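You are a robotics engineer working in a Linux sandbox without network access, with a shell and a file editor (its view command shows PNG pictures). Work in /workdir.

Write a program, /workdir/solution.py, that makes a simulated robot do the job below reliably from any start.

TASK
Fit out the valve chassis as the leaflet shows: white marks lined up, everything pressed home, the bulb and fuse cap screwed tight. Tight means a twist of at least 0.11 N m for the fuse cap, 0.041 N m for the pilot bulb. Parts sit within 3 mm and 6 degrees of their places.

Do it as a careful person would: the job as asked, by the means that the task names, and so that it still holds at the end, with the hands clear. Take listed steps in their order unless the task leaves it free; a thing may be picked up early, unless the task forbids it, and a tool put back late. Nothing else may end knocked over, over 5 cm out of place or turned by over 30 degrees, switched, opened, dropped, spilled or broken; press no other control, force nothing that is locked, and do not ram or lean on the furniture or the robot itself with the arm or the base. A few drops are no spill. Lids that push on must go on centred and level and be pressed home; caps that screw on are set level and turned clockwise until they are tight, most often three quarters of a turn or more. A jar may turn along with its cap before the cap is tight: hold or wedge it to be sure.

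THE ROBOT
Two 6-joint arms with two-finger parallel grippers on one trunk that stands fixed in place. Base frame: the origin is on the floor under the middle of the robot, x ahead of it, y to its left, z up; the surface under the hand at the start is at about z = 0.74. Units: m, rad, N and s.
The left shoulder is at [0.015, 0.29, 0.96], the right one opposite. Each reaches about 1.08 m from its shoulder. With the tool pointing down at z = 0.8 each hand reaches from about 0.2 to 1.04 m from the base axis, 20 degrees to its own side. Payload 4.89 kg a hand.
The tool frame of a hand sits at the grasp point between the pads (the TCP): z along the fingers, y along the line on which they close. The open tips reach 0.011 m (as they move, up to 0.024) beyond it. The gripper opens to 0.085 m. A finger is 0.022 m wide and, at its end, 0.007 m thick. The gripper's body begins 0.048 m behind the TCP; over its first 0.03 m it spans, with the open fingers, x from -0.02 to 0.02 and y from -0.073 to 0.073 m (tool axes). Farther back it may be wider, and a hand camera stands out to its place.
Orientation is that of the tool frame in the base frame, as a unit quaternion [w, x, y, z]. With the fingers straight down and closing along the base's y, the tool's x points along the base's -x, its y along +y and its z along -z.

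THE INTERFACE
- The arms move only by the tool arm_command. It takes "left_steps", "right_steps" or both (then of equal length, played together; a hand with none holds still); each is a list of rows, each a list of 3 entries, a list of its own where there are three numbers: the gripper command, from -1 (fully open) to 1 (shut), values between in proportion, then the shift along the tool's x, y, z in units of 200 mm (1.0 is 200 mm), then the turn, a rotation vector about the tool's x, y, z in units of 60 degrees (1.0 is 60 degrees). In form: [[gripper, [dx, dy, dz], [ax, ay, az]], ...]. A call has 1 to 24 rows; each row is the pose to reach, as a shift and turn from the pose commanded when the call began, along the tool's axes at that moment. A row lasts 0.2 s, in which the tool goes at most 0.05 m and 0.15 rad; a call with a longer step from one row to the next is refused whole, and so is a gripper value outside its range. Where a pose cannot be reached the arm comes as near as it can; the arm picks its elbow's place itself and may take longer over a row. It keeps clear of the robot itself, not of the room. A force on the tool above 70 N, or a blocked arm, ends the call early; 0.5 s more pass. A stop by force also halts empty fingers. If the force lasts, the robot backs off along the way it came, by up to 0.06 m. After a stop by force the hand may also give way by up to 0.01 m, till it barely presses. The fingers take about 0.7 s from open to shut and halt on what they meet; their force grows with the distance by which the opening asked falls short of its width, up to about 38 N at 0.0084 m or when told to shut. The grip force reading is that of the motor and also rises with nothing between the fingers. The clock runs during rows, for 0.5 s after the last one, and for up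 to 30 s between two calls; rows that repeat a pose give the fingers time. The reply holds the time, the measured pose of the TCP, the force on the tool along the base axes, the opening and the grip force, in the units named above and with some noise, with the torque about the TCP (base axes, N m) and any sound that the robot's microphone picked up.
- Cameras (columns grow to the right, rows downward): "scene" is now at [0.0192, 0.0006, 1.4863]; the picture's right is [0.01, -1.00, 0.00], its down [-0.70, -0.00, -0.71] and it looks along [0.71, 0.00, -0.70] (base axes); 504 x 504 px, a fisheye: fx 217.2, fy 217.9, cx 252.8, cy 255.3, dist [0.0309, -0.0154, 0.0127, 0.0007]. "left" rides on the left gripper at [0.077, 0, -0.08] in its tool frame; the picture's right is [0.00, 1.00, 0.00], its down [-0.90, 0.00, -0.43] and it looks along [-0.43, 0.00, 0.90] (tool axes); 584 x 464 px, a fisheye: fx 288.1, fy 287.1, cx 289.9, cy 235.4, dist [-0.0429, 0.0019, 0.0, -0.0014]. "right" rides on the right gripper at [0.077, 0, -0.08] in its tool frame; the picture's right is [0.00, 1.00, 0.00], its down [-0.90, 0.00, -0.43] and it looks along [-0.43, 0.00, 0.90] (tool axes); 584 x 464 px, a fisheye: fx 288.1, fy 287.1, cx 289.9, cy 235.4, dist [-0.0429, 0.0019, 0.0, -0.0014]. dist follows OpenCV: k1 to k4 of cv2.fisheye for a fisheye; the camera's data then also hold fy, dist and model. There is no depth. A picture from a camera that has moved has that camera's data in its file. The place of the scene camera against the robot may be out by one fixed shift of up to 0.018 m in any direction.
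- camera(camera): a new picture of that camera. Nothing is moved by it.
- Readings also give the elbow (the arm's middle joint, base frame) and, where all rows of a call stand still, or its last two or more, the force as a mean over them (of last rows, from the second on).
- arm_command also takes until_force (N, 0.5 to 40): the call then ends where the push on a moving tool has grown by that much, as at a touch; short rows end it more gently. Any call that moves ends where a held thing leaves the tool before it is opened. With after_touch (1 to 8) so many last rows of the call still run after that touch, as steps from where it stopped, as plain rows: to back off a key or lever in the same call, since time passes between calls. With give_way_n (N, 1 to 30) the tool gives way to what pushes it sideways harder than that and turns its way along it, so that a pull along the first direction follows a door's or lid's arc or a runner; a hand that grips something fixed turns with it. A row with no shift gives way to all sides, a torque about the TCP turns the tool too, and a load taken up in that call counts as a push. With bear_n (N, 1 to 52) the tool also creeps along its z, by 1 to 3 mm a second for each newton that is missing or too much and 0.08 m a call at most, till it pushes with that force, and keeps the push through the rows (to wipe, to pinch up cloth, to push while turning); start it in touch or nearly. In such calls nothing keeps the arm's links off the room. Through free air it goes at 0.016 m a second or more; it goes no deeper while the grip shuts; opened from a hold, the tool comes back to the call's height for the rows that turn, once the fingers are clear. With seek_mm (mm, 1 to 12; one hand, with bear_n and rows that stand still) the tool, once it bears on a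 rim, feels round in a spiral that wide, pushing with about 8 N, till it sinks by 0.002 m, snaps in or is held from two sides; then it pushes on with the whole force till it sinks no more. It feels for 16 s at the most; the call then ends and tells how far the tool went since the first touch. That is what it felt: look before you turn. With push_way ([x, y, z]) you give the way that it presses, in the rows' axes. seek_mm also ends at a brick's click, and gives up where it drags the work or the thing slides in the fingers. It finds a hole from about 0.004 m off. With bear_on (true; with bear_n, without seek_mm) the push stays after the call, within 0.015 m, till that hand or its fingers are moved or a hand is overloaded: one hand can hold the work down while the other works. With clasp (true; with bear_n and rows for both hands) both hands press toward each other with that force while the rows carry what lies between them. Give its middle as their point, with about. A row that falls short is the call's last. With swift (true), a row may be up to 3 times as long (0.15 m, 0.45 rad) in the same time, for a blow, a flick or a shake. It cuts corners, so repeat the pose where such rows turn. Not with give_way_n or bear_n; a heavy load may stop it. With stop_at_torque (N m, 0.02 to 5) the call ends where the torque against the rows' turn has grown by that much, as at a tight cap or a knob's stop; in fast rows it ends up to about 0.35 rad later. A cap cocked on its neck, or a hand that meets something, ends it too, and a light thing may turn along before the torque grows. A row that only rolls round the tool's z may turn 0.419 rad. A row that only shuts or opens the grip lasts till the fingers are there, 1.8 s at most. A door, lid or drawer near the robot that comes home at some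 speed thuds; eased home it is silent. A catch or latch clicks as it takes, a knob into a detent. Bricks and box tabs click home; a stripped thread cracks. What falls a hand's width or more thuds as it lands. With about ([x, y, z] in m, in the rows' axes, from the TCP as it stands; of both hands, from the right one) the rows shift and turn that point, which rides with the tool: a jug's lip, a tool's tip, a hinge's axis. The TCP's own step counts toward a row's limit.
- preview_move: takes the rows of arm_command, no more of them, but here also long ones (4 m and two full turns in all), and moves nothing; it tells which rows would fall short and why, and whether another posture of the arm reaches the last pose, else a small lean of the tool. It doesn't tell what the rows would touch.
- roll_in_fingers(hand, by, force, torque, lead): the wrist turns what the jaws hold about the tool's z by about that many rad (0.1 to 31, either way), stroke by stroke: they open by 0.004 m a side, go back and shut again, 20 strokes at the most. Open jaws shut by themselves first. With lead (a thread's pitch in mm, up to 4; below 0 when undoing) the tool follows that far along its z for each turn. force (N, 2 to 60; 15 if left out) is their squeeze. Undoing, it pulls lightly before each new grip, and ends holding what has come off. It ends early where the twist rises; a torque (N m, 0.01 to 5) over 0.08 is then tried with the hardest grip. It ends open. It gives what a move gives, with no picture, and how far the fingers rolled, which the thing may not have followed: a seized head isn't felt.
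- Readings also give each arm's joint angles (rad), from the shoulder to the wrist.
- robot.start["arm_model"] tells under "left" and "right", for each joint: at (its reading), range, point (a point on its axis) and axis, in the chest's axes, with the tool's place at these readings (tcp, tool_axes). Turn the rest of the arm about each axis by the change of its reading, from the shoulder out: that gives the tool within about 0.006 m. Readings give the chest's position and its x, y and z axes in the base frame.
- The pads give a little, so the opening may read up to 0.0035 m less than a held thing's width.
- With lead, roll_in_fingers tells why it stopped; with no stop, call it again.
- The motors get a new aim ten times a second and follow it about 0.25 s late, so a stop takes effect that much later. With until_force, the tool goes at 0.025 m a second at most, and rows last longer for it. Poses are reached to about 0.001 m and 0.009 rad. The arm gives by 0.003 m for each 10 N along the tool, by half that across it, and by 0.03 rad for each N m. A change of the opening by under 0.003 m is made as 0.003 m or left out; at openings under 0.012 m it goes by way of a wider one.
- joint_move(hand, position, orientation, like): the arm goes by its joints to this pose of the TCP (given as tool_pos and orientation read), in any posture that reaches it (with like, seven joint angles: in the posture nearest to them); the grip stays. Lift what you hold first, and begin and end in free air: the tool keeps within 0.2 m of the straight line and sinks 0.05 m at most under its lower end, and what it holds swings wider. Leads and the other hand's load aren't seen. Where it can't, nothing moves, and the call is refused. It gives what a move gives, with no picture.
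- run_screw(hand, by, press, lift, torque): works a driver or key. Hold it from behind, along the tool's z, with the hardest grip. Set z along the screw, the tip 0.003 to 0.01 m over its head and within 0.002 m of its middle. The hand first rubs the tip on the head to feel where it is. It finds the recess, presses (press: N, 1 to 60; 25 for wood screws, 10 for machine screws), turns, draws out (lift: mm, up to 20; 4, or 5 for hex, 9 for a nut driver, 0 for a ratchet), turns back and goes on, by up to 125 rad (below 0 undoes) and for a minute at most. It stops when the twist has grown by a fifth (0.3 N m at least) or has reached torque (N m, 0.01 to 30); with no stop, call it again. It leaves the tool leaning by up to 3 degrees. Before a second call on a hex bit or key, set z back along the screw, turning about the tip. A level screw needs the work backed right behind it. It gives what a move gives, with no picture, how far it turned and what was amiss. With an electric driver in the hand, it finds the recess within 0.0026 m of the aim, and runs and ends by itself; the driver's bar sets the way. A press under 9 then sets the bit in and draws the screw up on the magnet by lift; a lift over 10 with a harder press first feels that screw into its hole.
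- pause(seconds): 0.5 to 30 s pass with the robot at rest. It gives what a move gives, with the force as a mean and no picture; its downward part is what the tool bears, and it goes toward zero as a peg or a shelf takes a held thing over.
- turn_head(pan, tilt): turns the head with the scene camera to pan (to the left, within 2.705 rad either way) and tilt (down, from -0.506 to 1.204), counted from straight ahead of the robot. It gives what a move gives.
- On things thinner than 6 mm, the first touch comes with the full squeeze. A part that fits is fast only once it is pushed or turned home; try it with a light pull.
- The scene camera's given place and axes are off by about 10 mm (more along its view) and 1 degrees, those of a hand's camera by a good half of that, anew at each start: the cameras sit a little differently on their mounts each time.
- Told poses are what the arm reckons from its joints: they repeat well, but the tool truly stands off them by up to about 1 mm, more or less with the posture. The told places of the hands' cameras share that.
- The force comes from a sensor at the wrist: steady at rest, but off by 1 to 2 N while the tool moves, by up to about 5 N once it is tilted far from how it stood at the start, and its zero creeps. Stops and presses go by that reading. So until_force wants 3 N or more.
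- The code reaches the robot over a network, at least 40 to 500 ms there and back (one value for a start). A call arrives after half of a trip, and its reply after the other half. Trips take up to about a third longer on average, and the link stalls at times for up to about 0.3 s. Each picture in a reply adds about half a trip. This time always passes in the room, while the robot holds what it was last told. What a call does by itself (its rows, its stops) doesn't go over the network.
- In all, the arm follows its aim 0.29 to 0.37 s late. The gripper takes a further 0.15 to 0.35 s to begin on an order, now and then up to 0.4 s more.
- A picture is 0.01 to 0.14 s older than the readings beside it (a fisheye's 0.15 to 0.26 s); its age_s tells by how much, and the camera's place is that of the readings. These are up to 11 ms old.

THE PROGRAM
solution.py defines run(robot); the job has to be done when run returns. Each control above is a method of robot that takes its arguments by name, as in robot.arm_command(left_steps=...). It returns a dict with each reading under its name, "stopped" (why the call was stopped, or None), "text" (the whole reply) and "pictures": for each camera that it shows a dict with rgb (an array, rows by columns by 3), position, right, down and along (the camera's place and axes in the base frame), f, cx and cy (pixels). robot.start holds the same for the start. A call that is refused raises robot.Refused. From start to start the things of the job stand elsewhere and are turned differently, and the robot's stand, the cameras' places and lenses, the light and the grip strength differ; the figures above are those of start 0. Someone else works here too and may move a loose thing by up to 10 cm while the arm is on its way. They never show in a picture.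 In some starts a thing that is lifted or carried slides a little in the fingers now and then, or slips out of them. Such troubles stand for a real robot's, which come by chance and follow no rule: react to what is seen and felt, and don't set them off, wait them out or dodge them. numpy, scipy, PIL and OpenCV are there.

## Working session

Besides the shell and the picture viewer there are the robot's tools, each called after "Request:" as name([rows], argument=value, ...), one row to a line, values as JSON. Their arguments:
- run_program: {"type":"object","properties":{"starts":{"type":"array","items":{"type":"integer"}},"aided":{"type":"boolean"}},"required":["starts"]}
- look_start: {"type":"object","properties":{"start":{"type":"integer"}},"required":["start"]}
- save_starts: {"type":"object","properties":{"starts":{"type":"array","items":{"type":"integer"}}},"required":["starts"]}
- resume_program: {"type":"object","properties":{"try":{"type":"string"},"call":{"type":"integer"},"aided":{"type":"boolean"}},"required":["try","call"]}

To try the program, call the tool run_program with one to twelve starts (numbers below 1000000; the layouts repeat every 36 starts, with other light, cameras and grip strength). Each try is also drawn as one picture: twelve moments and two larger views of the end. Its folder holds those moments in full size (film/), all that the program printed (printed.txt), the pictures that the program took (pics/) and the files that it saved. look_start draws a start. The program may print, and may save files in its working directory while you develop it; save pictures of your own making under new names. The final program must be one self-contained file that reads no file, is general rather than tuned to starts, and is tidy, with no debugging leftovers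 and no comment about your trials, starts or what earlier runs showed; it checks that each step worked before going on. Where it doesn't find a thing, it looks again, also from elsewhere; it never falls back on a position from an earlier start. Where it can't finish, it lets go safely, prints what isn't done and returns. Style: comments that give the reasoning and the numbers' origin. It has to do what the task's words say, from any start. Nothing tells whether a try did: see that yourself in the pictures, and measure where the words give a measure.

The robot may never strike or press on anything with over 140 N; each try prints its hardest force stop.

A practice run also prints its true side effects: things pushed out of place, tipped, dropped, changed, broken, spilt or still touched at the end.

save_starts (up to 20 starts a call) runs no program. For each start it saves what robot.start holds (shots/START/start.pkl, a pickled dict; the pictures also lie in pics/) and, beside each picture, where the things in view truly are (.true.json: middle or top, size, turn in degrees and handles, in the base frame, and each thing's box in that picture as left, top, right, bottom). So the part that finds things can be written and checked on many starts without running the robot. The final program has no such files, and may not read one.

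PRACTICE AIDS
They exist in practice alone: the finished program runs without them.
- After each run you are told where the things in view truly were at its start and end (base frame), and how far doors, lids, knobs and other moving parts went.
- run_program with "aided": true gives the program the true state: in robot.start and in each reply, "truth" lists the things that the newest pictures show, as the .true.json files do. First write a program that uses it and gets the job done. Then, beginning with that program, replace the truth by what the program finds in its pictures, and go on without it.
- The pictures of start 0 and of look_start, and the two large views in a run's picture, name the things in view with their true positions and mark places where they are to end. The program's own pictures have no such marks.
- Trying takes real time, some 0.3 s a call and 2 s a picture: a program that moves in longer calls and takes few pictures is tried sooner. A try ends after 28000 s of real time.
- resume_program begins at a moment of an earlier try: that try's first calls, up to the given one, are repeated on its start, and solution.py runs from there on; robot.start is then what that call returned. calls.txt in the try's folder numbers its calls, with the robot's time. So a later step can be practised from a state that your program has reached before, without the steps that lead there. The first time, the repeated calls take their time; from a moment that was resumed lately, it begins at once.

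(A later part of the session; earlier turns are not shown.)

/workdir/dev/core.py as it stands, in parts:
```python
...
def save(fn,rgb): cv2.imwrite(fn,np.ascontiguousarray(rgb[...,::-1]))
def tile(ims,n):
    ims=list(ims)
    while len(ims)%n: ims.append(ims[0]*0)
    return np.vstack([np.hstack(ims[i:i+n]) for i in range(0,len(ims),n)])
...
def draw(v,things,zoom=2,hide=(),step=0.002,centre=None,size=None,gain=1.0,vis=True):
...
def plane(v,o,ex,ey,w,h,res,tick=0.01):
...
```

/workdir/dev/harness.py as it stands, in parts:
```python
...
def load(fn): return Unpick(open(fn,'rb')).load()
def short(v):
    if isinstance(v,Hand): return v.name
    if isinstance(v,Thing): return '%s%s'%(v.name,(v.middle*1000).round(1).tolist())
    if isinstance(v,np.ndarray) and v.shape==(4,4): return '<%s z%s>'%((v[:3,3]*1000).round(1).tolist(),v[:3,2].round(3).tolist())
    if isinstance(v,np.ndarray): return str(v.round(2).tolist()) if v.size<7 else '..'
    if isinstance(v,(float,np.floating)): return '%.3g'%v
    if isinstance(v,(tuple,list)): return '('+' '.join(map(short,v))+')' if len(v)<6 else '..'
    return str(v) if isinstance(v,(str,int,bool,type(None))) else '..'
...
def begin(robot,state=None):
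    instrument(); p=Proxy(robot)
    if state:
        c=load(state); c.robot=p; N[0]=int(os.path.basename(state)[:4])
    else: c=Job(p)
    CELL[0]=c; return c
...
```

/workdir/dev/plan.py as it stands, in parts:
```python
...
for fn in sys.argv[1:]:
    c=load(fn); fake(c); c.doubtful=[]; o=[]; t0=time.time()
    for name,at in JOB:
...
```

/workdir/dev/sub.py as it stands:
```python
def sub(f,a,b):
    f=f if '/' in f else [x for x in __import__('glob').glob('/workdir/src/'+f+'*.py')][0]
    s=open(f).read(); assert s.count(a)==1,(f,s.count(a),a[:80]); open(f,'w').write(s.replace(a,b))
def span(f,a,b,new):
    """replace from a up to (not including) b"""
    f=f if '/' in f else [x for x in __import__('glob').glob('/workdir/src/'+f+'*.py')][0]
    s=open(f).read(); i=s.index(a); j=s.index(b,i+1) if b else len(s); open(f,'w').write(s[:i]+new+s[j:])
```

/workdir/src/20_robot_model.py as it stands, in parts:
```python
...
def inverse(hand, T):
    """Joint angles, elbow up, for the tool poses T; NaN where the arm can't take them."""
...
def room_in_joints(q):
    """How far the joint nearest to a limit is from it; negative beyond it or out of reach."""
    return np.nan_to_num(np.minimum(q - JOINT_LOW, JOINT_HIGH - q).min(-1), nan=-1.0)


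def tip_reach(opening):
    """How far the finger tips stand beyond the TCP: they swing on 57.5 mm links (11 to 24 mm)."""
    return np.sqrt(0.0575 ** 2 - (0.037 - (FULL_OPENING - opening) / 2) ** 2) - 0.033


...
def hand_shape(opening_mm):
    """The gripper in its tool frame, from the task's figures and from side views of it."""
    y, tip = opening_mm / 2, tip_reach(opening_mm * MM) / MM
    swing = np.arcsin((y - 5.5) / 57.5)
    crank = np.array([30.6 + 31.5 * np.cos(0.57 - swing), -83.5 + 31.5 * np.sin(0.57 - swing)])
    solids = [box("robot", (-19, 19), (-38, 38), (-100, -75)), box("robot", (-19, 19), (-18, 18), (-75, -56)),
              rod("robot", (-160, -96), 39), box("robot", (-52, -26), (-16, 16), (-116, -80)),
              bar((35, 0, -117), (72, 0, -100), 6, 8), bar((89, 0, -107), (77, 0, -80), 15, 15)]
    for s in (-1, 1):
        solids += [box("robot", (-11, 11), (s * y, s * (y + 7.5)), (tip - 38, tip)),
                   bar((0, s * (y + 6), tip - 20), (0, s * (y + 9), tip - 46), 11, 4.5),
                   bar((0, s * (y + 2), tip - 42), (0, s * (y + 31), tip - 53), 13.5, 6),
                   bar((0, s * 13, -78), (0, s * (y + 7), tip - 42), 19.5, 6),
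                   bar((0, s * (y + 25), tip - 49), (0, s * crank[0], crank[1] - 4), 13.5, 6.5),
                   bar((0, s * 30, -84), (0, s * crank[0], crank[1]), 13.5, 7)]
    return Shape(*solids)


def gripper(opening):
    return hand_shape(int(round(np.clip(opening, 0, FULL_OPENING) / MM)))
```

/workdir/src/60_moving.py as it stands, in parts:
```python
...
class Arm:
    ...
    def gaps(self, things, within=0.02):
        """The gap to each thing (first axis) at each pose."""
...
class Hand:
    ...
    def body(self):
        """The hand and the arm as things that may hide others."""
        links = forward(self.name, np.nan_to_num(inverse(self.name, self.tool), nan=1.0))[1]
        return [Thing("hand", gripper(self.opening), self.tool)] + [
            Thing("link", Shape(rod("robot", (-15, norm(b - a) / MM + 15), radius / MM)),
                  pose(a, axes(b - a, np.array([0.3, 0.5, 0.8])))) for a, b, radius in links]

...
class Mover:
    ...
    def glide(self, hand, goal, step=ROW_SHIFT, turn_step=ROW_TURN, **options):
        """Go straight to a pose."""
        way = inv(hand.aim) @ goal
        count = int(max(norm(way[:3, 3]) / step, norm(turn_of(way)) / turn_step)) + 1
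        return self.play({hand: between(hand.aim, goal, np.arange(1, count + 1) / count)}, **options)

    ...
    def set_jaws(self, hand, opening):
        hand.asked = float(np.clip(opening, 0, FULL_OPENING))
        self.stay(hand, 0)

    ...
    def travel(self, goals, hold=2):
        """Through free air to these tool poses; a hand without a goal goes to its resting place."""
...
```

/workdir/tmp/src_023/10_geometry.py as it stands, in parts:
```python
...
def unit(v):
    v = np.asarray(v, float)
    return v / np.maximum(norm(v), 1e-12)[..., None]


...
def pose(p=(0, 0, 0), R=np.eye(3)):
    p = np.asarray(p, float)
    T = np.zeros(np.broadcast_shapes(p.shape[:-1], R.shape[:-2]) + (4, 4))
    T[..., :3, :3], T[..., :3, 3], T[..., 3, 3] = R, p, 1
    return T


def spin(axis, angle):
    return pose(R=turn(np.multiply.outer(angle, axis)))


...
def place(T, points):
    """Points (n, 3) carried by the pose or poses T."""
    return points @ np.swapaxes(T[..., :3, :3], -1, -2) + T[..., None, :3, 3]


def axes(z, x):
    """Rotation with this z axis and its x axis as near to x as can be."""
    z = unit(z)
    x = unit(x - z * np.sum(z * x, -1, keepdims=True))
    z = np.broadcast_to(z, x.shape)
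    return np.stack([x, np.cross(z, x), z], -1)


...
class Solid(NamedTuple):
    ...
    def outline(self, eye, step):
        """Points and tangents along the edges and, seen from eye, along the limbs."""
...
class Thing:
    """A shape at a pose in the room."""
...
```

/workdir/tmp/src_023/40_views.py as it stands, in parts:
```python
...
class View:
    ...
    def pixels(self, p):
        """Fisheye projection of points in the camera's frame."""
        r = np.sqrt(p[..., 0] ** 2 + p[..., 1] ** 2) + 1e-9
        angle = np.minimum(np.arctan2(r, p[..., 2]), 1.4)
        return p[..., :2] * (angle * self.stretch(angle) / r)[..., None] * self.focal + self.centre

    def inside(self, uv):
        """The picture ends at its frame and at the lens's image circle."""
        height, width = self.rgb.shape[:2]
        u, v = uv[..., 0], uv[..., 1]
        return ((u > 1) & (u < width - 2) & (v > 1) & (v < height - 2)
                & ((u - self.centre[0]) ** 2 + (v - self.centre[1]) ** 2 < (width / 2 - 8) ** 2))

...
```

```bash
cd /workdir; sed -i 's/elif re.match(r.\[a-z \]+: .,l): o.append(.!.+l.split(.: .,1)\[1\]\[:26\]/elif l.startswith("!! ") and ": " in l: o.append("!"+l.split(": ",1)[1][:26]/' dev/vlog.py; python3 dev/vlog.py 024_start2 024_start5 024_start6 | cut -c1-400; cat dev/vpick.py dev/vgrip.py dev/vpart.py
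```

```text
024_start2 
rectifier N50 L g.54 >R g.7 c.83 47.0 47.0 47.0 [snap] x1.4 
capacitor N106 L g.51 >R g.71 c.82 50.0 47.5 47.5 [snap] x1.0 
output va N175 L g.53 >R g.74 c.82 47.2 47.2 47.2 [snap] x0.9 
output va N229 L g.55 >R g.68 c.82 47.2 47.2 47.2 [snap] x0.8 
small val N286 L g.57 nomark >R g.72 c.77 47.3 47.3 47.3 [snap] x1.4 
small val N339 R g.68 >L g.63 c.84 54.3 54.3 46.9 46.9 46.9 [snap] x1.4 
small val N396 L g.54 nomark >R g.68 c.77 46.9 46.9 46.9 [snap] x0.9 
coil N450 L g.52 >R g.66 c.84 51.2 47.4 47.4 [snap] x1.1 
coil N518 L g.52 >R g.60 c.83 52.0 47.1 47.1 [snap] x1.0 
can N589 R g.73 h-0.2 >L g.52 c.79 41.2 41.2 41.2 [snap] x1.4 
can N648 R g.67 h1.7 >L g.73 c.78 41.2 41.2 41.2 [snap] x1.4 
can N717 L g.69 h1.7 >R g.90 c.73 41.3 41.3 41.3 [snap] x0.8 
bulb N773 L g.74 !no grasp of the bulb will! g.74 !no grasp of the bulb will! g.75 !no grasp of the bulb will! g.55 !no grasp of the bulb will! !the jaws shut to 0 mm on t! L g.75 !no grasp of the bulb will! g.68 !no grasp of the bulb will! g.74 !no grasp of the bulb will! g.88 !no grasp of the bulb will! L g.71 !no grasp of the bulb will! 
024_start5 
rectifier N50 L g.25 g.26 !the rectifier can't be mad! g.24 g.30 !the rectifier can't be mad! g.25 g.33 !the rectifier can't be mad! g.26 g.44 nomark >R g.45 c.84 54.6 54.6 54.6 54.6 54.4 54.4 46.8 46.8 46.8 [snap] x1.1 
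capacitor N171 L g.51 >R g.73 c.85 46.9 46.9 46.9 [snap] x0.6 
output va N226 L g.47 >R g.60 c.78 56.2 56.2 56.4 56.4 56.4 56.4 56.5 56.5 56.5 56.5 56.3 56.3 56.1 56.1 56.2 56.2 56.3 56.3 56.4 56.4 56.2 56.2 56.3 56.3 56.0 56.0 !the output valve didn't fi! g.60 c.81 46.2 46.2 46.2 [snap] x0.4 
output va N321 L g.54 >R g.71 c.76 47.1 47.1 47.1 [snap] x0.2 
small val N374 L g.63 >R g.49 c.85 55.4 55.4 55.2 55.2 55.3 55.3 47.1 47.1 47.1 [snap] x0.6 
small val N437 L g.65 nomark >R g.68 c.83 46.5 46.5 46.5 [snap] x0.1 
small val N490 !no small valve was known t! !no small valve was known t! !the small valve can't be t! !no small valve was known t! !the small valve can't be t! !no small valve was known t! !the fingers met something! !no small valve was known t! !the small valve can't be t! !no small valve was known t! !the fingers met something! !no small valve was known t! 
024_start6 
rectifier N50 L g.55 >R g.67 c.79 47.0 47.0 47.0 [snap] x0.6 
capacitor N104 L g.58 >R g.74 c.85 46.6 46.6 46.6 [snap] x0.7 
output va N157 L g.54 nomark >R g.70 c.78 47.3 47.3 47.3 [snap] x0.4 
output va N209 L g.59 >R g.50 >L g.65 c.69 46.6 46.6 46.6 [snap] x0.7 
small val N278 L g.57 nomark >R g.65 c.80 53.2 53.2 53.0 53.0 55.6 55.6 53.2 53.2 55.6 55.6 53.1 53.1 53.1 53.1 53.1 53.1 55.7 55.7 55.7 55.7 54.5 54.5 55.8 55.8 53.1 53.1 !the small valve didn't fin! g.68 c.78 47.2 47.2 47.2 [snap] x0.6 
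small val N374 L g.62 >R g.70 c.83 47.3 47.3 47.3 [snap] x0.6 
small val N429 L g.55 nomark >R g.63 c.72 47.1 47.1 47.1 [snap] x0.7 
coil N482 L g.55 >R g.68 c.83 47.0 47.0 47.0 [snap] x0.5 
coil N536 L g.51 >R g.44 >L g.46 c.83 48.0 48.0 48.0 [snap] x0.5 
can N607 R g.64 h0.0 >L g.85 c.73 37.6 37.6 37.6 [snap] x0.4 
can N664 R g.65 h0.1 >L g.87 c.80 41.5 41.5 41.5 [snap] x0.6 
can N717 R g.57 h-0.2 >L g.85 c.77 41.4 41.4 41.4 [snap] x0.4 
bulb N788 !the fingers met something! !the fingers met something! !the fingers met something! !the fingers met something! !the fingers met something! !the fingers met something! !the fingers met something! !the fingers met something! !the fingers met something! !the fingers met something! !the fingers met something! !the fingers met something! 
"""vpick.py run N..: the views of `located` calls with the things drawn"""
import sys,glob; sys.path.insert(0,'/workdir/dev')
from harness import *
ims=[]; S=int(os.environ.get('S',330))
for a in sys.argv[1:]:
    run,n=a.split(':'); f=[x for x in sorted(glob.glob(f'runs/{run}/rec/*located*')) if int(os.path.basename(x)[:4])>=int(n)][0]
    (c,part,views),k,seen=load(f); part.T=c.located(part,views); print(f,short(part.T),[(t['name'],t['centre'],t['tilt']) for t in seen or [] if norm(t['centre']-part.middle)<0.03])
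    ims+=[draw(v,[t for t in c.things if t.name not in('bench','leaflet')],zoom=float(os.environ.get('Z',1)),centre=part.middle,size=(S,S),gain=1.2) for v in views]
save('tmp/a.png',tile(ims,int(os.environ.get('N',4))))
import sys,glob; sys.path.insert(0,'/workdir/dev')
from harness import *
ims=[]; Z_=float(os.environ.get('Z',1)); S=int(os.environ.get('S',250)); which=eval(os.environ.get('V','range(4)'))
for fn in sys.argv[1:]:
    (views,things,name,grip,spread),k,truth=load(fn); g,sup=grip_in(views,things,name,grip,spread)[:2]; print(fn,name,short(grip),short(g),'%.2f'%sup)
    for i in which:
        v=views[i]; t=Thing(name,SHAPES[name],v.holder@g); ims.append(draw(v,[t]*int(os.environ.get('D',1)),zoom=Z_,hide=v.body,step=0.003,centre=t.middle,size=(S,S),gain=1.3))
save('tmp/a.png',tile(ims,int(os.environ.get('N',4))))
"""vpart.py RUN:NAME[:i]...: nearest survey views of a part"""
import sys,glob; sys.path.insert(0,'/workdir/dev')
from harness import *
ims=[]; S=int(os.environ.get('S',260)); Zm=float(os.environ.get('Z',1.6)); NV=int(os.environ.get('V',2))
for a in sys.argv[1:]:
    run,name,*i=a.split(':'); c=load(glob.glob('runs/%s/rec/*surveyed.pkl'%run)[0]); s,views=load(glob.glob('runs/%s/rec/*find_missing.pkl'%run)[0])
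    ps=[p for p in c.loose if p.name==name.replace('_',' ')]; p=ps[int(i[0]) if i else 0]
    print(a,short(p),short(p.T),[(short(t),round(float(t.gap(place(p.T,p.shape.hull),0.05).min()*1000),1)) for t in c.things[1:] if t is not p and t.gap(place(p.T,p.shape.hull),0.05).min()<0.03])
    vs=sorted([v for v in views if v.inside(v.pixels(place(inv(v.camera),p.middle[None])))[0]],key=lambda v:norm(v.camera[:3,3]-p.middle))[:NV]
    for v in vs: ims.append(draw(v,[t for t in c.loose if norm(t.middle-p.middle)<0.09],zoom=Zm,centre=p.middle,size=(S,S),step=0.004))
save('tmp/a.png',tile(ims,int(os.environ.get('N',4))))
```

```bash
cd /workdir; awk '/## FIT bulb/{f=1} f' runs/024_start6/log.txt | head -40 | cut -c1-260; echo; awk '/## FIT bulb/{f=1} f' runs/024_start2/log.txt | grep '^#\|^!!' | head -40 | cut -c1-220
```

```text
## FIT bulb (-68, -66) t 1565.5 N 788
# plan_pick bulb[762.7, -223.6, 746.0] -> (5.33 right <[-21.7, 0.0, 0.8] z[0.966, -0.0, -0.259]> 0.014) cpu 0.4
# plan_pick bulb[762.7, -223.6, 746.0] -> (5.33 right <[-21.7, 0.0, 0.8] z[0.966, -0.0, -0.259]> 0.014) cpu 0.2
789 t1572.7 20   l p[478.0, 498.7, 1021.6] F[-0.5, -0.3, -0.5] M[0.01, -0.07, 0.01] w0.0 g38 r p[797.2, -272.7, 814.3] F[0.0, 0.7, 0.6] M[-0.13, -0.03, 0.05] w85.3 g0
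790 camera right
# refresh  -> None cpu 0.1
# plan_pick bulb[763.2, -223.3, 746.0] -> (4.3 right <[-20.5, 0.0, 29.0] z[1.0, -0.0, -0.0]> 0.017) cpu 0.2
791 t1576.4 11   l p[480.7, 500.2, 1020.1] F[-0.3, -0.3, -0.3] M[0.04, -0.03, -0.03] w0.0 g38 r p[747.5, -222.8, 836.4] F[-0.1, 0.1, -0.6] M[-0.03, -0.03, 0.05] w17.3 g0
792 camera right
# refresh  -> None cpu 0.1
# located bulb[763.6, -223.3, 746.0] -> <[776.3, -223.6, 746.0] z[-1.0, 0.01, -0.0]> cpu 0.2
793 t1578.1 1   r p[746.9, -223.8, 806.9] F[1.3, 0.2, 0.0] M[-0.03, 0.16, 0.04] w17.3 g0
794 t1580.5 4 {'until_force': 6}  r p[746.8, -223.7, 774.5] F[-0.4, 0.2, 1.8] M[-0.06, -0.02, 0.03] w17.3 g0 STOP stopped in row 4 (right hand): the force on the tool changed by as much as was asked; the commanded pose now l
# pick_up TROUBLE the fingers met something 8 mm short of the bulb
!! bulb: the fingers met something 8 mm short of the bulb
795 t1582.2 4   r p[747.8, -223.0, 836.5] F[0.8, 0.3, -0.2] M[-0.05, 0.1, 0.02] w17.3 g0
796 t1584.0 5   l p[479.4, 500.4, 1020.1] F[-0.5, -0.9, -0.5] M[0.11, -0.07, -0.03] w0.0 g38 r p[814.4, -221.2, 909.5] F[-0.1, 0.3, 0.0] M[-0.05, -0.01, 0.04] w17.3 g0
797 camera right
798 t1587.0 9   l p[480.7, 500.0, 1019.9] F[-0.8, -0.8, -0.4] M[0.09, -0.12, -0.01] w0.0 g38 r p[814.4, -274.4, 900.6] F[-1.5, 2.2, -1.9] M[-0.16, -0.16, 0.01] w17.3 g0
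799 camera right
# refresh  -> None cpu 0.3
# look_over  -> None cpu 0.3
# plan_pick bulb[762.8, -223.4, 746.0] -> (4.33 right <[-20.5, 0.0, 29.0] z[1.0, -0.0, -0.0]> 0.017) cpu 0.3
# plan_pick bulb[762.8, -223.4, 746.0] -> (4.33 right <[-20.5, 0.0, 29.0] z[1.0, -0.0, -0.0]> 0.017) cpu 0.2
800 t1592.7 12   l p[479.3, 499.7, 1019.4] F[-0.4, -0.6, -1.8] M[0.08, -0.05, 0.0] w0.0 g38 r p[825.4, -253.0, 804.8] F[-0.2, 0.9, 0.9] M[-0.16, -0.06, 0.08] w17.3 g0
801 camera right
# refresh  -> None cpu 0.1
# plan_pick bulb[763.3, -223.4, 746.0] -> (4.33 right <[-20.5, 0.0, 29.0] z[1.0, -0.0, -0.0]> 0.017) cpu 0.3
802 t1595.7 7   l p[480.2, 500.0, 1019.9] F[-0.6, -0.4, -1.8] M[0.06, -0.07, -0.02] w0.0 g39 r p[747.7, -223.2, 836.4] F[0.2, 1.2, 0.3] M[-0.17, 0.02, 0.03] w17.3 g0
803 camera right
# refresh  -> None cpu 0.1
# located bulb[763.7, -223.5, 746.0] -> <[776.0, -223.5, 746.0] z[-1.0, 0.003, 0.0]> cpu 0.2
804 t1597.3 1   r p[746.9, -222.8, 806.3] F[-0.2, 1.0, 0.0] M[-0.13, -0.03, 0.04] w17.3 g0
805 t1599.8 4 {'until_force': 6}  r p[747.1, -223.3, 774.4] F[-0.1, 0.6, 1.3] M[-0.1, -0.01, 0.04] w17.3 g0 STOP stopped in row 4 (right hand): the force on the tool changed by as much as was asked; the commanded pose now l
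# pick_up TROUBLE the fingers met something 8 mm short of the bulb
!! bulb: the fingers met something 8 mm short of the bulb
806 t1601.4 4   r p[747.0, -223.5, 836.2] F[0.5, 0.9, 0.3] M[-0.15, 0.07, 0.03] w17.3 g0
807 t1603.3 5   l p[480.3, 500.0, 1019.9] F[-0.6, -0.6, -1.9] M[0.06, -0.08, -0.01] w0.0 g38 r p[813.9, -221.1, 909.3] F[0.1, 0.2, 0.3] M[-0.05, 0.0, 0.03] w17.3 g0
808 camera right
809 t1606.2 9   l p[480.4, 499.7, 1019.9] F[-1.2, -0.4, -0.6] M[0.06, -0.19, -0.02] w0.0 g38 r p[814.8, -274.8, 901.0] F[-1.2, 2.7, -1.3] M[-0.25, -0.14, 0.04] w17.3 g0

## FIT bulb (-68, -66) t 1368.8 N 773
# plan_pick bulb[655.7, -195.5, 746.0] -> (2.61 left <[-20.5, 0.0, 5.0] z[1.0, -0.0, -0.0]> 0.03) cpu 0.3
# plan_pick bulb[655.7, -195.5, 746.0] -> (2.61 left <[-20.5, 0.0, 5.0] z[1.0, -0.0, -0.0]> 0.03) cpu 0.2
# refresh  -> None cpu 0.1
# plan_pick bulb[656.9, -195.0, 746.0] -> (2.47 left <[-20.5, 0.0, 5.0] z[1.0, -0.0, -0.0]> 0.03) cpu 0.2
# refresh  -> None cpu 0.1
# located bulb[655.9, -195.1, 746.0] -> <[643.6, -192.6, 746.0] z[0.983, -0.184, -0.0]> cpu 0.2
# pick_up bulb[656.8, -195.1, 746.0] -> left cpu 0.9
# grip_in bulb -> (<[-7.0, -0.1, 21.1] z[1.0, 0.0, -0.008]> 0.742) cpu 0.6
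# make_ready TROUBLE no grasp of the bulb will do to put it in
!! bulb: no grasp of the bulb will do to put it in
# grip_in bulb -> (<[-7.1, 0.1, 20.6] z[1.0, 0.001, 0.005]> 0.747) cpu 0.6
# make_ready TROUBLE no grasp of the bulb will do to put it in
!! bulb: no grasp of the bulb will do to put it in
# grip_in bulb -> (<[-7.0, 0.0, 20.2] z[1.0, 0.0, -0.007]> 0.752) cpu 0.6
# make_ready TROUBLE no grasp of the bulb will do to put it in
!! bulb: no grasp of the bulb will do to put it in
# grip_in bulb -> (<[-7.2, 0.0, 20.6] z[0.999, 0.001, -0.044]> 0.553) cpu 0.6
# make_ready TROUBLE no grasp of the bulb will do to put it in
!! bulb: no grasp of the bulb will do to put it in
# lay_down left -> None cpu 0.3
# found bulb[902.8, 454.2, 746.0]
# refresh  -> None cpu 0.7
# look_over  -> None cpu 0.7
# plan_pick bulb[902.8, 454.2, 746.0] -> (2.57 left <[-20.5, 0.0, 5.0] z[1.0, -0.0, -0.0]> 0.03) cpu 0.1
# plan_pick bulb[902.8, 454.2, 746.0] -> (2.57 left <[-20.5, 0.0, 5.0] z[1.0, -0.0, -0.0]> 0.03) cpu 0.1
# refresh  -> None cpu 0.1
# plan_pick bulb[904.0, 455.2, 746.0] -> (2.57 left <[-20.5, 0.0, 5.0] z[1.0, -0.0, -0.0]> 0.03) cpu 0.1
# refresh  -> None cpu 0.1
# located bulb[903.1, 454.7, 746.0] -> <[894.5, 445.9, 746.1] z[0.703, 0.711, 0.0]> cpu 0.2
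# pick_up TROUBLE the jaws shut to 0 mm on the bulb of 12 mm
!! bulb: the jaws shut to 0 mm on the bulb of 12 mm
# found bulb[959.1, 496.8, 746.0]
# refresh  -> None cpu 0.6
# look_over  -> None cpu 0.6
# plan_pick bulb[959.1, 496.8, 746.0] -> (2.69 left <[-20.5, 0.0, 5.0] z[1.0, -0.0, -0.0]> 0.03) cpu 0.1
# plan_pick bulb[959.1, 496.8, 746.0] -> (2.69 left <[-20.5, 0.0, 5.0] z[1.0, -0.0, -0.0]> 0.03) cpu 0.1
# refresh  -> None cpu 0.1
# plan_pick bulb[959.7, 497.8, 746.0] -> (2.68 left <[-20.5, 0.0, 5.0] z[1.0, -0.0, -0.0]> 0.03) cpu 0.1
# refresh  -> None cpu 0.1
```

```bash
cd /workdir; export OMP_NUM_THREADS=1 OPENBLAS_NUM_THREADS=1; Z=1.5 S=420 N=2 python3 dev/vpick.py 024_start6:790; ls runs/024_start6/ runs/024_start6/film | head -30
```

```text
runs/024_start6/rec/0792_located.pkl <[776.3, -223.6, 746.0] z[-1.0, 0.011, -0.0]> [('pilot bulb', [0.763, -0.224, 0.746], 90)]
runs/024_start6/:
calls.txt
film
film.png
log.txt
pics
printed.txt
rec
solution.py

runs/024_start6/film:
00_0s.png
01_43s.png
02_125s.png
03_180s.png
04_286s.png
05_399s.png
06_625s.png
07_867s.png
08_1070s.png
09_1254s.png
10_1552s.png
11_1809s.png
```

View /workdir/tmp/a.png

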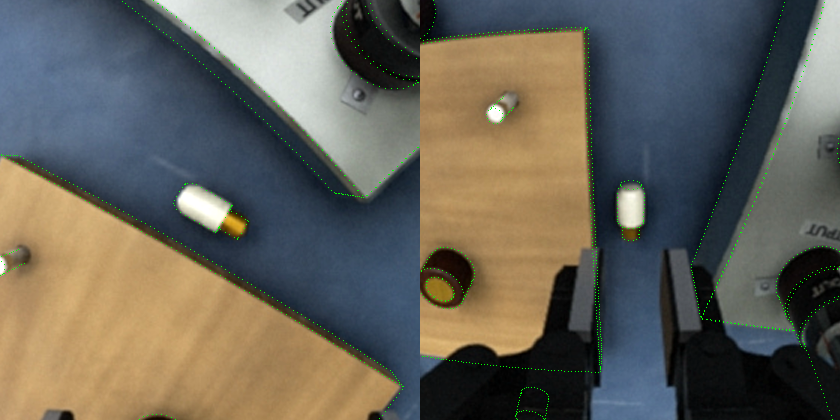

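```bash
cd /workdir; export OMP_NUM_THREADS=1 OPENBLAS_NUM_THREADS=1; cat > tmp/dbg.py <<'E'
import sys; sys.path.insert(0,'/workdir/dev')
from harness import *
(c,part,views),k,seen=load('runs/024_start6/rec/0792_located.pkl')
h=c.hands[1]; print(short(h.tool),h.offset,h.opening,h.asked)
T=h.tool.copy(); T[:3,3]=np.array([746.8,-223.7,774.5])/1000+h.offset
a=Arm('right',T[None],0.0173)
g=a.gaps(c.things,0.05)[:,0]
for t,x in zip(c.things,g):
    if x<0.03: print(short(t),round(x*1000,1))
b=[t for t in c.things if t.name=='board'][0]; print(short(b.T),np.degrees(np.arctan2(b.T[1,0],b.T[0,0])), place(b.T,np.array([[93,93,16],[-93,93,16],[93,-93,16],[-93,-93,16]])*MM))
print([(t['name'],t['centre'],t.get('size'),t.get('turn')) for t in seen if 'hold' in t['name']], [t for t in seen if 'hold' in t['name']])
E
python3 tmp/dbg.py; grep -A0 "until_force" runs/024_start6/log.txt | tail -12 | cut -c1-130; grep -h "short of" runs/02*/printed.txt | sort | uniq -c
```

```text
<[747.5, -222.8, 836.5] z[0.004, -0.004, -1.0]> [0. 0. 0.] 0.0173 0.017
bench[877.0, -22.0, 725.0] 10.1
chassis[748.0, -6.9, 787.2] 15.2
board[772.1, -333.9, 748.0] 0.8
bulb[763.6, -223.3, 746.0] 3.1
output valve[779.4, -143.8, 828.5] 7.9
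small valve[715.7, -126.7, 819.0] 22.9
can[715.7, -126.7, 820.6] 16.9
<[772.1, -333.9, 740.0] z[0.0, 0.0, 1.0]> -0.6009165402017714 [[ 0.866 -0.242  0.756]
 [ 0.68  -0.24   0.756]
 [ 0.864 -0.428  0.756]
 [ 0.678 -0.426  0.756]]
[] []
--
860 t1695.9 5 {'until_force': 6}  r p[747.4, -223.2, 774.2] F[0.3, 0.4, 2.0] M[-0.1, 0.09, 0.03] w17.3 g0 STOP stopped in row 5 (r
--
871 t1715.2 4 {'until_force': 6}  r p[747.2, -223.2, 774.2] F[0.3, 0.2, 1.7] M[-0.06, 0.07, 0.03] w17.3 g0 STOP stopped in row 4 (
--
882 t1734.7 4 {'until_force': 6}  r p[747.7, -223.3, 774.5] F[-0.2, 1.0, 1.0] M[-0.14, 0.01, 0.05] w17.3 g0 STOP stopped in row 4 
--
893 t1754.3 4 {'until_force': 6}  r p[747.4, -223.7, 774.4] F[-0.2, -0.1, 1.1] M[-0.02, 0.05, 0.03] w17.3 g0 STOP stopped in row 4
--
904 t1774.0 4 {'until_force': 6}  r p[747.0, -223.6, 774.3] F[-0.1, 0.8, 1.0] M[-0.14, 0.01, 0.03] w17.3 g0 STOP stopped in row 4 
--
915 t1793.1 5 {'until_force': 6}  r p[747.0, -223.4, 774.4] F[0.7, 0.5, 1.6] M[-0.08, 0.13, 0.03] w17.3 g0 STOP stopped in row 5 (
      1 bulb: the fingers met something 5 mm short of the bulb
     12 bulb: the fingers met something 8 mm short of the bulb
      1 small valve: the fingers met something 10 mm short of the small valve
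      1 small valve: the fingers met something 17 mm short of the small valve
```

```bash
cd /workdir; export OMP_NUM_THREADS=1 OPENBLAS_NUM_THREADS=1; awk '/N 490$/{f=1} f' runs/024_start5/log.txt | grep '^#\|^!!' | grep -v "refresh\|look_over" | head -50 | cut -c1-200; ls runs/024_start5/rec | head -40 | tr '\n' ' '; f=$(ls runs/024_start5/rec/*grip_in* | head -1); Z=1.3 S=300 python3 dev/vgrip.py $f; cp tmp/a.png tmp/b.png; Z=1.3 S=300 python3 dev/vpick.py 024_start5:491 024_start5:51; python3 -c "
import cv2,numpy as np; cv2.imwrite('tmp/a.png',np.vstack([cv2.imread('tmp/b.png'),cv2.imread('tmp/a.png')]))"
```

```text
## FIT small valve (124, 0) t 872.8 N 490
# plan_pick small valve[717.8, 222.5, 754.1] -> None cpu 1.9
# plan_pick small valve[717.8, 222.5, 754.1] -> None cpu 3.7
# found coil[859.6, 365.1, 756.1] coil[561.5, 107.5, 756.3] small valve[717.1, 224.2, 754.4] can[567.8, -220.4, 759.0] can[575.3, -286.9, 758.7] can[599.0, -98.8, 758.9] tuning knob[860.5, -227.7, 749
# search  -> None cpu 19.3
!! small valve: no small valve was known to lie where a hand can take it
# plan_pick small valve[717.1, 224.2, 754.4] -> None cpu 1.6
# plan_pick small valve[717.1, 224.2, 754.4] -> None cpu 3.1
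# found coil[562.4, 108.5, 756.1] coil[859.2, 364.6, 756.5] small valve[719.0, 221.8, 754.2] can[575.8, -287.4, 758.4] can[567.9, -220.7, 758.8] can[599.4, -98.7, 758.7] tuning knob[860.9, -227.6, 748
# search  -> None cpu 18.8
!! small valve: no small valve was known to lie where a hand can take it
# plan_pick small valve[719.0, 221.8, 754.2] -> (5.2 left <[-21.3, -5.7, 47.0] z[0.966, 0.259, -0.0]> 0.031) cpu 1.8
# plan_pick small valve[719.0, 221.8, 754.2] -> (5.2 left <[-21.3, -5.7, 47.0] z[0.966, 0.259, -0.0]> 0.031) cpu 1.8
# plan_pick small valve[718.9, 222.9, 754.1] -> None cpu 1.7
# pick_up TROUBLE the small valve can't be taken as it lies
!! small valve: the small valve can't be taken as it lies
# plan_pick small valve[718.9, 222.9, 754.1] -> None cpu 1.7
# plan_pick small valve[718.9, 222.9, 754.1] -> None cpu 3.5
# found coil[859.8, 365.3, 756.1] coil[562.4, 105.3, 757.0] small valve[719.0, 222.3, 754.0] can[576.6, -286.3, 759.0] can[597.9, -99.8, 759.0] can[568.2, -221.2, 758.7] tuning knob[861.2, -227.6, 748
# search  -> None cpu 16.6
!! small valve: no small valve was known to lie where a hand can take it
# plan_pick small valve[719.0, 222.3, 754.0] -> None cpu 2.1
# plan_pick small valve[719.0, 222.3, 754.0] -> (2.24 left <[-19.8, -2.6, 52.0] z[0.991, 0.131, -0.0]> 0.031) cpu 4.0
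# plan_pick small valve[719.0, 222.3, 754.0] -> (2.24 left <[-19.8, -2.6, 52.0] z[0.991, 0.131, -0.0]> 0.031) cpu 3.6
# plan_pick small valve[718.7, 223.4, 754.5] -> None cpu 5.2
# pick_up TROUBLE the small valve can't be taken as it lies
!! small valve: the small valve can't be taken as it lies
# plan_pick small valve[718.7, 223.4, 754.5] -> None cpu 2.6
# plan_pick small valve[718.7, 223.4, 754.5] -> None cpu 5.1
# found coil[859.6, 365.9, 756.0] coil[551.4, 126.5, 758.6] small valve[718.2, 222.1, 755.4] can[568.2, -220.6, 758.6] can[575.7, -287.2, 758.3] can[599.0, -98.9, 758.7] tuning knob[860.8, -227.5, 749
# search  -> None cpu 17.6
!! small valve: no small valve was known to lie where a hand can take it
# plan_pick small valve[718.2, 222.1, 755.4] -> (4.2 left <[-19.3, -5.2, 52.0] z[0.966, 0.259, -0.0]> 0.031) cpu 2.6
# plan_pick small valve[718.2, 222.1, 755.4] -> (4.2 left <[-19.3, -5.2, 52.0] z[0.966, 0.259, -0.0]> 0.031) cpu 2.7
# plan_pick small valve[718.4, 221.8, 755.5] -> (4.23 left <[-19.3, -5.2, 52.0] z[0.966, 0.259, -0.0]> 0.031) cpu 2.5
# located small valve[718.4, 220.6, 754.3] -> <[756.8, 221.8, 754.3] z[-1.0, 0.012, 0.004]> cpu 0.2
# pick_up TROUBLE the fingers met something 10 mm short of the small valve
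!! small valve: the fingers met something 10 mm short of the small valve
# plan_pick small valve[718.7, 223.3, 754.3] -> None cpu 2.3
# plan_pick small valve[718.7, 223.3, 754.3] -> None cpu 4.3
# found coil[859.4, 365.5, 756.6] coil[562.2, 107.7, 756.8] small valve[719.0, 221.8, 754.8] can[575.9, -287.9, 758.7] can[568.1, -221.4, 758.7] can[599.8, -98.0, 758.7] tuning knob[861.7, -227.6, 748
# search  -> None cpu 18.0
!! small valve: no small valve was known to lie where a hand can take it
# plan_pick small valve[719.0, 221.8, 754.8] -> (4.8 left <[-18.7, -5.0, 67.2] z[0.933, 0.25, -0.259]> 0.031) cpu 2.5
# plan_pick small valve[719.0, 221.8, 754.8] -> (4.8 left <[-18.7, -5.0, 67.2] z[0.933, 0.25, -0.259]> 0.031) cpu 2.4
# plan_pick small valve[719.1, 223.5, 754.3] -> None cpu 2.1
# pick_up TROUBLE the small valve can't be taken as it lies
!! small valve: the small valve can't be taken as it lies
# plan_pick small valve[719.1, 223.5, 754.3] -> None cpu 2.2
# plan_pick small valve[719.1, 223.5, 754.3] -> None cpu 4.2
0016_calibrate.pkl 0029_calibrate.pkl 0050_find_missing.pkl 0050_state.pkl 0052_refresh.pkl 0054_located.pkl 0054_refresh.pkl 0067_grip_in.pkl 0075_grip_in.pkl 0075_state.pkl 0083_grip_in.pkl 0091_grip_in.pkl 0091_state.pkl 0099_grip_in.pkl 0107_grip_in.pkl 0107_state.pkl 0115_grip_in.pkl 0123_grip_in.pkl 0137_grip_in.pkl 0171_state.pkl 0173_refresh.pkl 0175_located.pkl 0175_refresh.pkl 0188_grip_in.pkl 0202_grip_in.pkl 0226_state.pkl 0228_refresh.pkl 0230_located.pkl 0230_refresh.pkl 0243_grip_in.pkl 0257_grip_in.pkl 0289_state.pkl 0299_grip_in.pkl 0321_state.pkl 0323_refresh.pkl 0325_located.pkl 0325_refresh.pkl 0338_grip_in.pkl 0351_grip_in.pkl 0374_state.pkl runs/024_start5/rec/0067_grip_in.pkl rectifier <[-37.5, 0.0, 13.1] z[1.0, 0.0, 0.001]> <[-29.0, 0.4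, 21.6] z[0.999, -0.002, -0.042]> 0.26
runs/024_start5/rec/0578_located.pkl <[756.9, 221.6, 754.5] z[-1.0, 0.021, -0.006]> [('small valve', [0.719, 0.222, 0.754], 92)]
runs/024_start5/rec/0054_located.pkl <[935.3, 440.6, 754.0] z[-0.912, 0.401, 0.083]> [('rectifier valve', [0.889, 0.461, 0.758], 86)]
```

View /workdir/tmp/a.png

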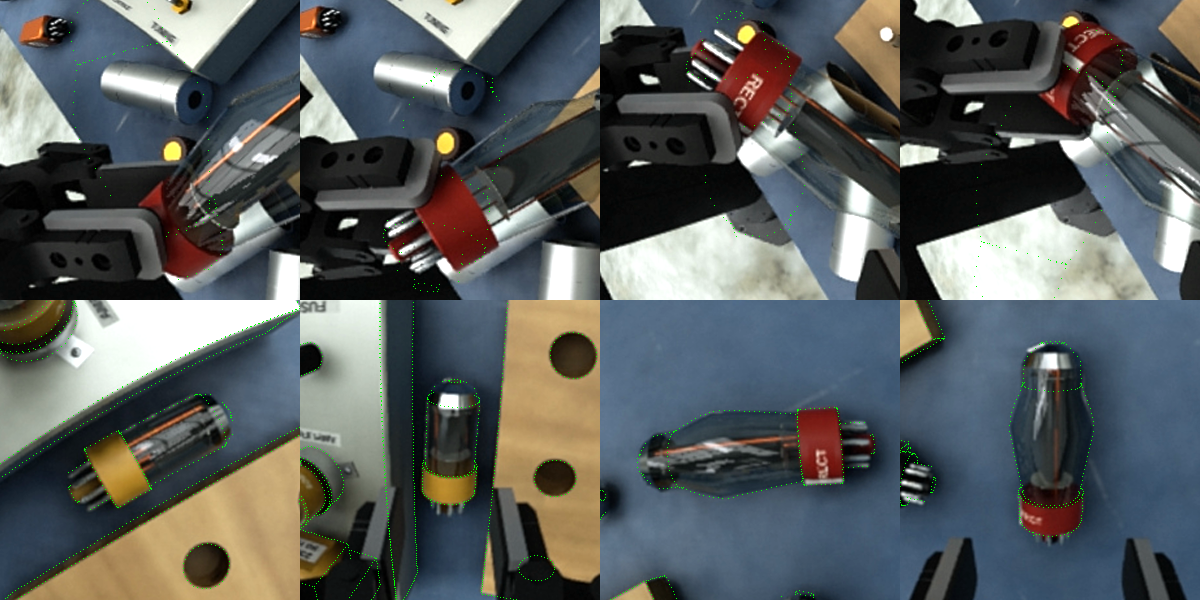

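```bash
cd /workdir; export OMP_NUM_THREADS=1 OPENBLAS_NUM_THREADS=1; cat > tmp/dbg.py <<'E'
import sys,glob; sys.path.insert(0,'/workdir/dev')
from harness import *
(c,part,views),k,seen=load('runs/024_start6/rec/0792_located.pkl')
v=views[1]; T=v.tool; w=0.0173; tip=tip_reach(w)
def rect(v,T,x,w):
    # plane x=const in the tool frame, 0.15 mm per px
    im=plane(v,place(T,np.array([[x,0,tip_reach(w)-0.02]]))[0],T[:3,1],-T[:3,2],440,440,0.00015,0.005)
    im=np.clip(255*(im/255.)**0.6,0,255).astype(np.uint8)
    for s in gripper(w).solids[6:]:
        P=s.outline(X,0.001)[0]; u=np.rint(220+P[:,1]/0.00015).astype(int); r=np.rint(220-(P[:,2]-(tip_reach(w)-0.02))/0.00015).astype(int)
        ok=(u>220)&(u<440)&(r>=0)&(r<440); im[r[ok],u[ok]]=(0,255,0)
    return im
ims=[rect(v,T,0.011,w)]
(views,things,name,grip,spread),k,truth=load('runs/024_start5/rec/0067_grip_in.pkl')
v=views[1]; 
for i in (0,1):
    v=views[i]; ims.append(draw(v,[v.body[1]],zoom=3,step=0.001,centre=place(v.holder,np.array([[0,0,0.0]]))[0],size=(440,440),gain=2))
save('tmp/a.png',tile(ims,3))
E
python3 tmp/dbg.py
```

```text
(no output)
```

View /workdir/tmp/a.png

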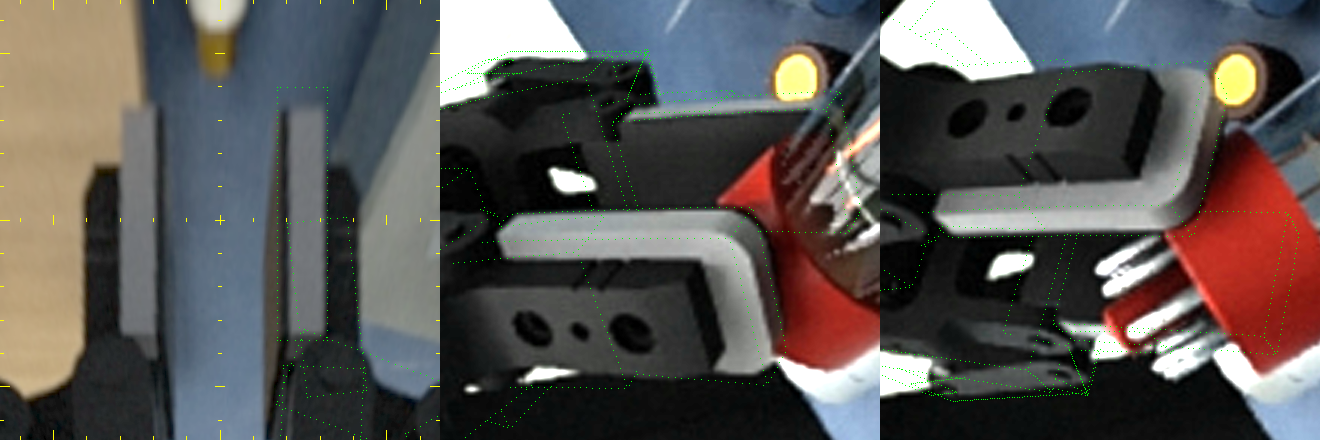

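```bash
cd /workdir; export OMP_NUM_THREADS=1 OPENBLAS_NUM_THREADS=1; python3 - <<'E'
import sys; sys.path.insert(0,'dev')
from sub import *
sub('20',"""        solids += [box("robot", (-11, 11), (s * y, s * (y + 7.5)), (tip - 38, tip)),
                   bar((0, s * (y + 6), tip - 20), (0, s * (y + 9), tip - 46), 11, 4.5),
""","""        solids += [box("robot", (-11, 11), sorted((s * y, s * (y + 7))), (tip - 38, tip)),
                   box("robot", (-7.5, 7.5), sorted((s * (y + 7), s * (y + 13))), (tip - 46, tip - 6.5)),
""")
E
cat > tmp/dbg.py <<'E'
import sys,glob; sys.path.insert(0,'/workdir/dev')
from harness import *
ims=[]
fs=sorted(glob.glob('runs/024_start10/rec/*grip_in*'))
# find views in which the holder is seen most nearly edge-on / flat-on
best=[]
for f in fs[::3]+sorted(glob.glob('runs/024_start10/rec/*hole_contrast*')):
    a,k,truth=load(f); views=a[0] if isinstance(a[0],list) else [a[0]]
    for v in views:
        e=(inv(v.holder)@v.camera)[:3,3]; d=unit(e-[0,0,-0.03]); 
        if v.inside(v.pixels(place(inv(v.camera)@v.holder,np.array([[0,0,-0.06]]))))[0]: best.append((abs(d[0]),abs(d[1]),f,v))
best.sort(key=lambda b:-b[0])
sel=[best[0],best[1],max(best,key=lambda b:b[1])]
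for a,b,f,v in sel:
    w=v.body[1].shape.solids[6]; op=2*(abs(w.T[1,3])-w.half[1]); print(a,b,f,op)
    t=Thing('hand',gripper(op),v.holder)
    im=draw(v,[t],zoom=1.7,step=0.001,centre=place(v.holder,np.array([[0,0,-0.035]]))[0],size=(440,440),gain=2.2); ims.append(im)
save('tmp/a.png',tile(ims,3))
E
python3 tmp/dbg.py
```

```text
0.9482160797839807 0.24986607099550345 runs/024_start10/rec/1107_hole_contrast.pkl 0.023
0.9093019339163888 0.4144780165696991 runs/024_start10/rec/0927_hole_contrast.pkl 0.021000000000000005
0.4268288203360851 0.7633866514019871 runs/024_start10/rec/0262_grip_in.pkl 0.031
```

View /workdir/tmp/a.png

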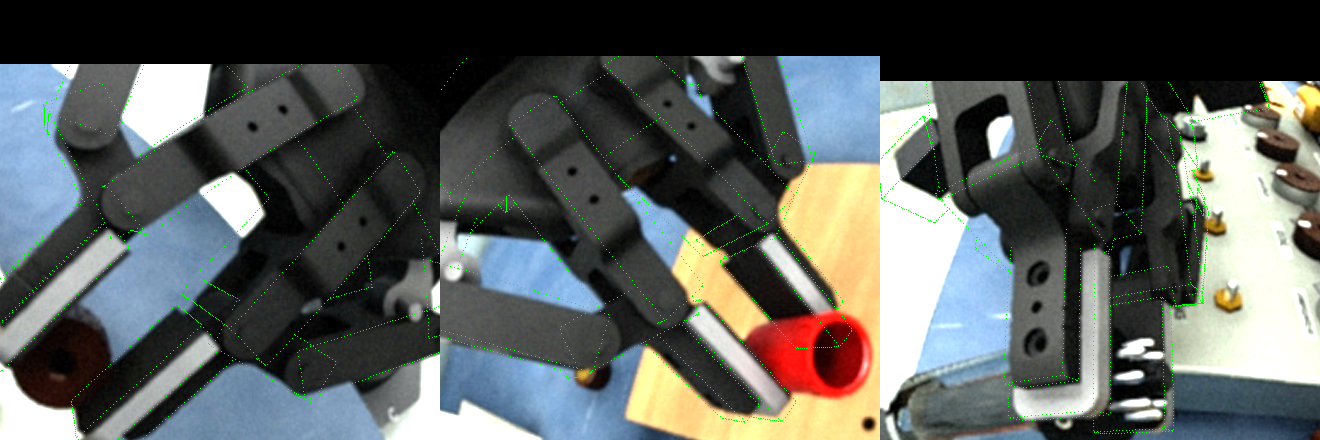

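```bash
cd /workdir; export OMP_NUM_THREADS=1 OPENBLAS_NUM_THREADS=1; sed -i 's/^    c=load(fn); fake(c); c.doubtful=\[\]/    c=load(fn); fake(c); c.doubtful=[]; c.play({h:h.rest[None] for h in c.hands})/' dev/plan.py; (python3 dev/plan.py tmp/st/00*.pkl > tmp/planA.txt 2>&1 &); cat > solution.py <<'E'
import sys; sys.path.insert(0,'/workdir/dev')
from harness import *
def run(robot):
    c=begin(robot,'/workdir/runs/024_start10/rec/0050_state.pkl')
    h=c.hands[1]; C=c.chassis.T
    c.set_jaws(h,0)
    # beside the chassis's front wall (y=-98), between the knobs, closing axis across the wall
    for gap in (3,8,15):
        T=C@pose(np.array([31,-98-13-gap,DECK+10])*MM,axes(-Z,X))@pose(-Z*tip_reach(0))
        if room_in_joints(inverse(h.name,T))<0: T=T@spin(Z,np.pi)
        c.travel({h:pose(Z*0.05)@T}); c.glide(h,T,step=0.01,hold=2)
        ok=c.glide(h,pose(-Z*0.048)@T,step=0.002,until_force=4)
        p=place(inv(C)@h.tool,Z[None]*tip_reach(0))[0]/MM
        print('gap',gap,'free' if ok else 'touch','tip below deck %.1f'%(DECK-p[2]),'real gap %.1f'%(-98-13-p[1]),h.force.round(1))
        c.glide(h,pose(Z*0.05)@T,step=0.01)
E
ls runs/024_start10/rec | head -5
```

```text
0016_calibrate.pkl
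0029_calibrate.pkl
0050_find_missing.pkl
0050_state.pkl
0052_refresh.pkl
```

Request:
resume_program(try="024_start10", call=50, aided=true)

```text
start 10: the program ran to its end; ended at 111 s after 15 calls; force stops 0; side effects: none; picture: runs/025_start10/film.png
truly, at the start (base frame, m): valve chassis middle [0.733, -0.02, 0.787], turned -90.0 degrees; long fuse middle [0.657, -0.268, 0.76], turned -90.0 degrees; rectifier valve middle [0.84, 0.465, 0.758], turned -130.0 degrees; smoothing capacitor middle [0.836, 0.359, 0.756], turned -3.0 degrees; output valve middle [0.575, 0.303, 0.755], turned 116.0 degrees; output valve middle [0.824, 0.186, 0.755], turned 133.0 degrees; small valve middle [0.727, 0.484, 0.754], turned 130.0 degrees; small valve middle [0.84, 0.257, 0.754], turned 157.0 degrees; small valve middle [0.573, 0.088, 0.754], turned 72.0 degrees; coil module middle [0.955, 0.315, 0.756], turned -89.0 degrees; coil module middle [0.599, 0.185, 0.756], turned -102.0 degrees; screening can middle [0.678, -0.5, 0.759], turned 138.0 degrees; screening can middle [0.757, -0.36, 0.775], turned 106.0 degrees; screening can middle [0.752, -0.473, 0.759], turned -81.0 degrees; pilot bulb middle [0.554, -0.19, 0.746], turned 51.0 degrees; fuse cap middle [0.798, -0.213, 0.75], turned -96.0 degrees
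truly, at the end (base frame, m): valve chassis middle [0.733, -0.02, 0.787], turned -90.0 degrees; long fuse middle [0.657, -0.268, 0.76], turned -90.0 degrees; rectifier valve middle [0.84, 0.465, 0.758], turned -130.0 degrees; smoothing capacitor middle [0.836, 0.359, 0.756], turned -3.0 degrees; output valve middle [0.575, 0.303, 0.755], turned 116.0 degrees; output valve middle [0.824, 0.186, 0.755], turned 133.0 degrees; small valve middle [0.727, 0.484, 0.754], turned 130.0 degrees; small valve middle [0.84, 0.257, 0.754], turned 157.0 degrees; small valve middle [0.573, 0.088, 0.754], turned 72.0 degrees; coil module middle [0.955, 0.315, 0.756], turned -89.0 degrees; coil module middle [0.599, 0.185, 0.756], turned -102.0 degrees; screening can middle [0.678, -0.5, 0.759], turned 138.0 degrees; screening can middle [0.757, -0.36, 0.775], turned 106.0 degrees; screening can middle [0.752, -0.473, 0.759], turned -81.0 degrees; pilot bulb middle [0.554, -0.19, 0.746], turned 51.0 degrees; fuse cap middle [0.798, -0.213, 0.75], turned -96.0 degrees
gap 3 free tip below deck 37.3 real gap 2.9 [ 0.2 -0.5  0.5]
gap 8 free tip below deck 38.0 real gap 7.5 [-0.1 -0.3  0.7]
gap 15 free tip below deck 38.3 real gap 14.5 [ 0.4 -0.2  0. ]
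```

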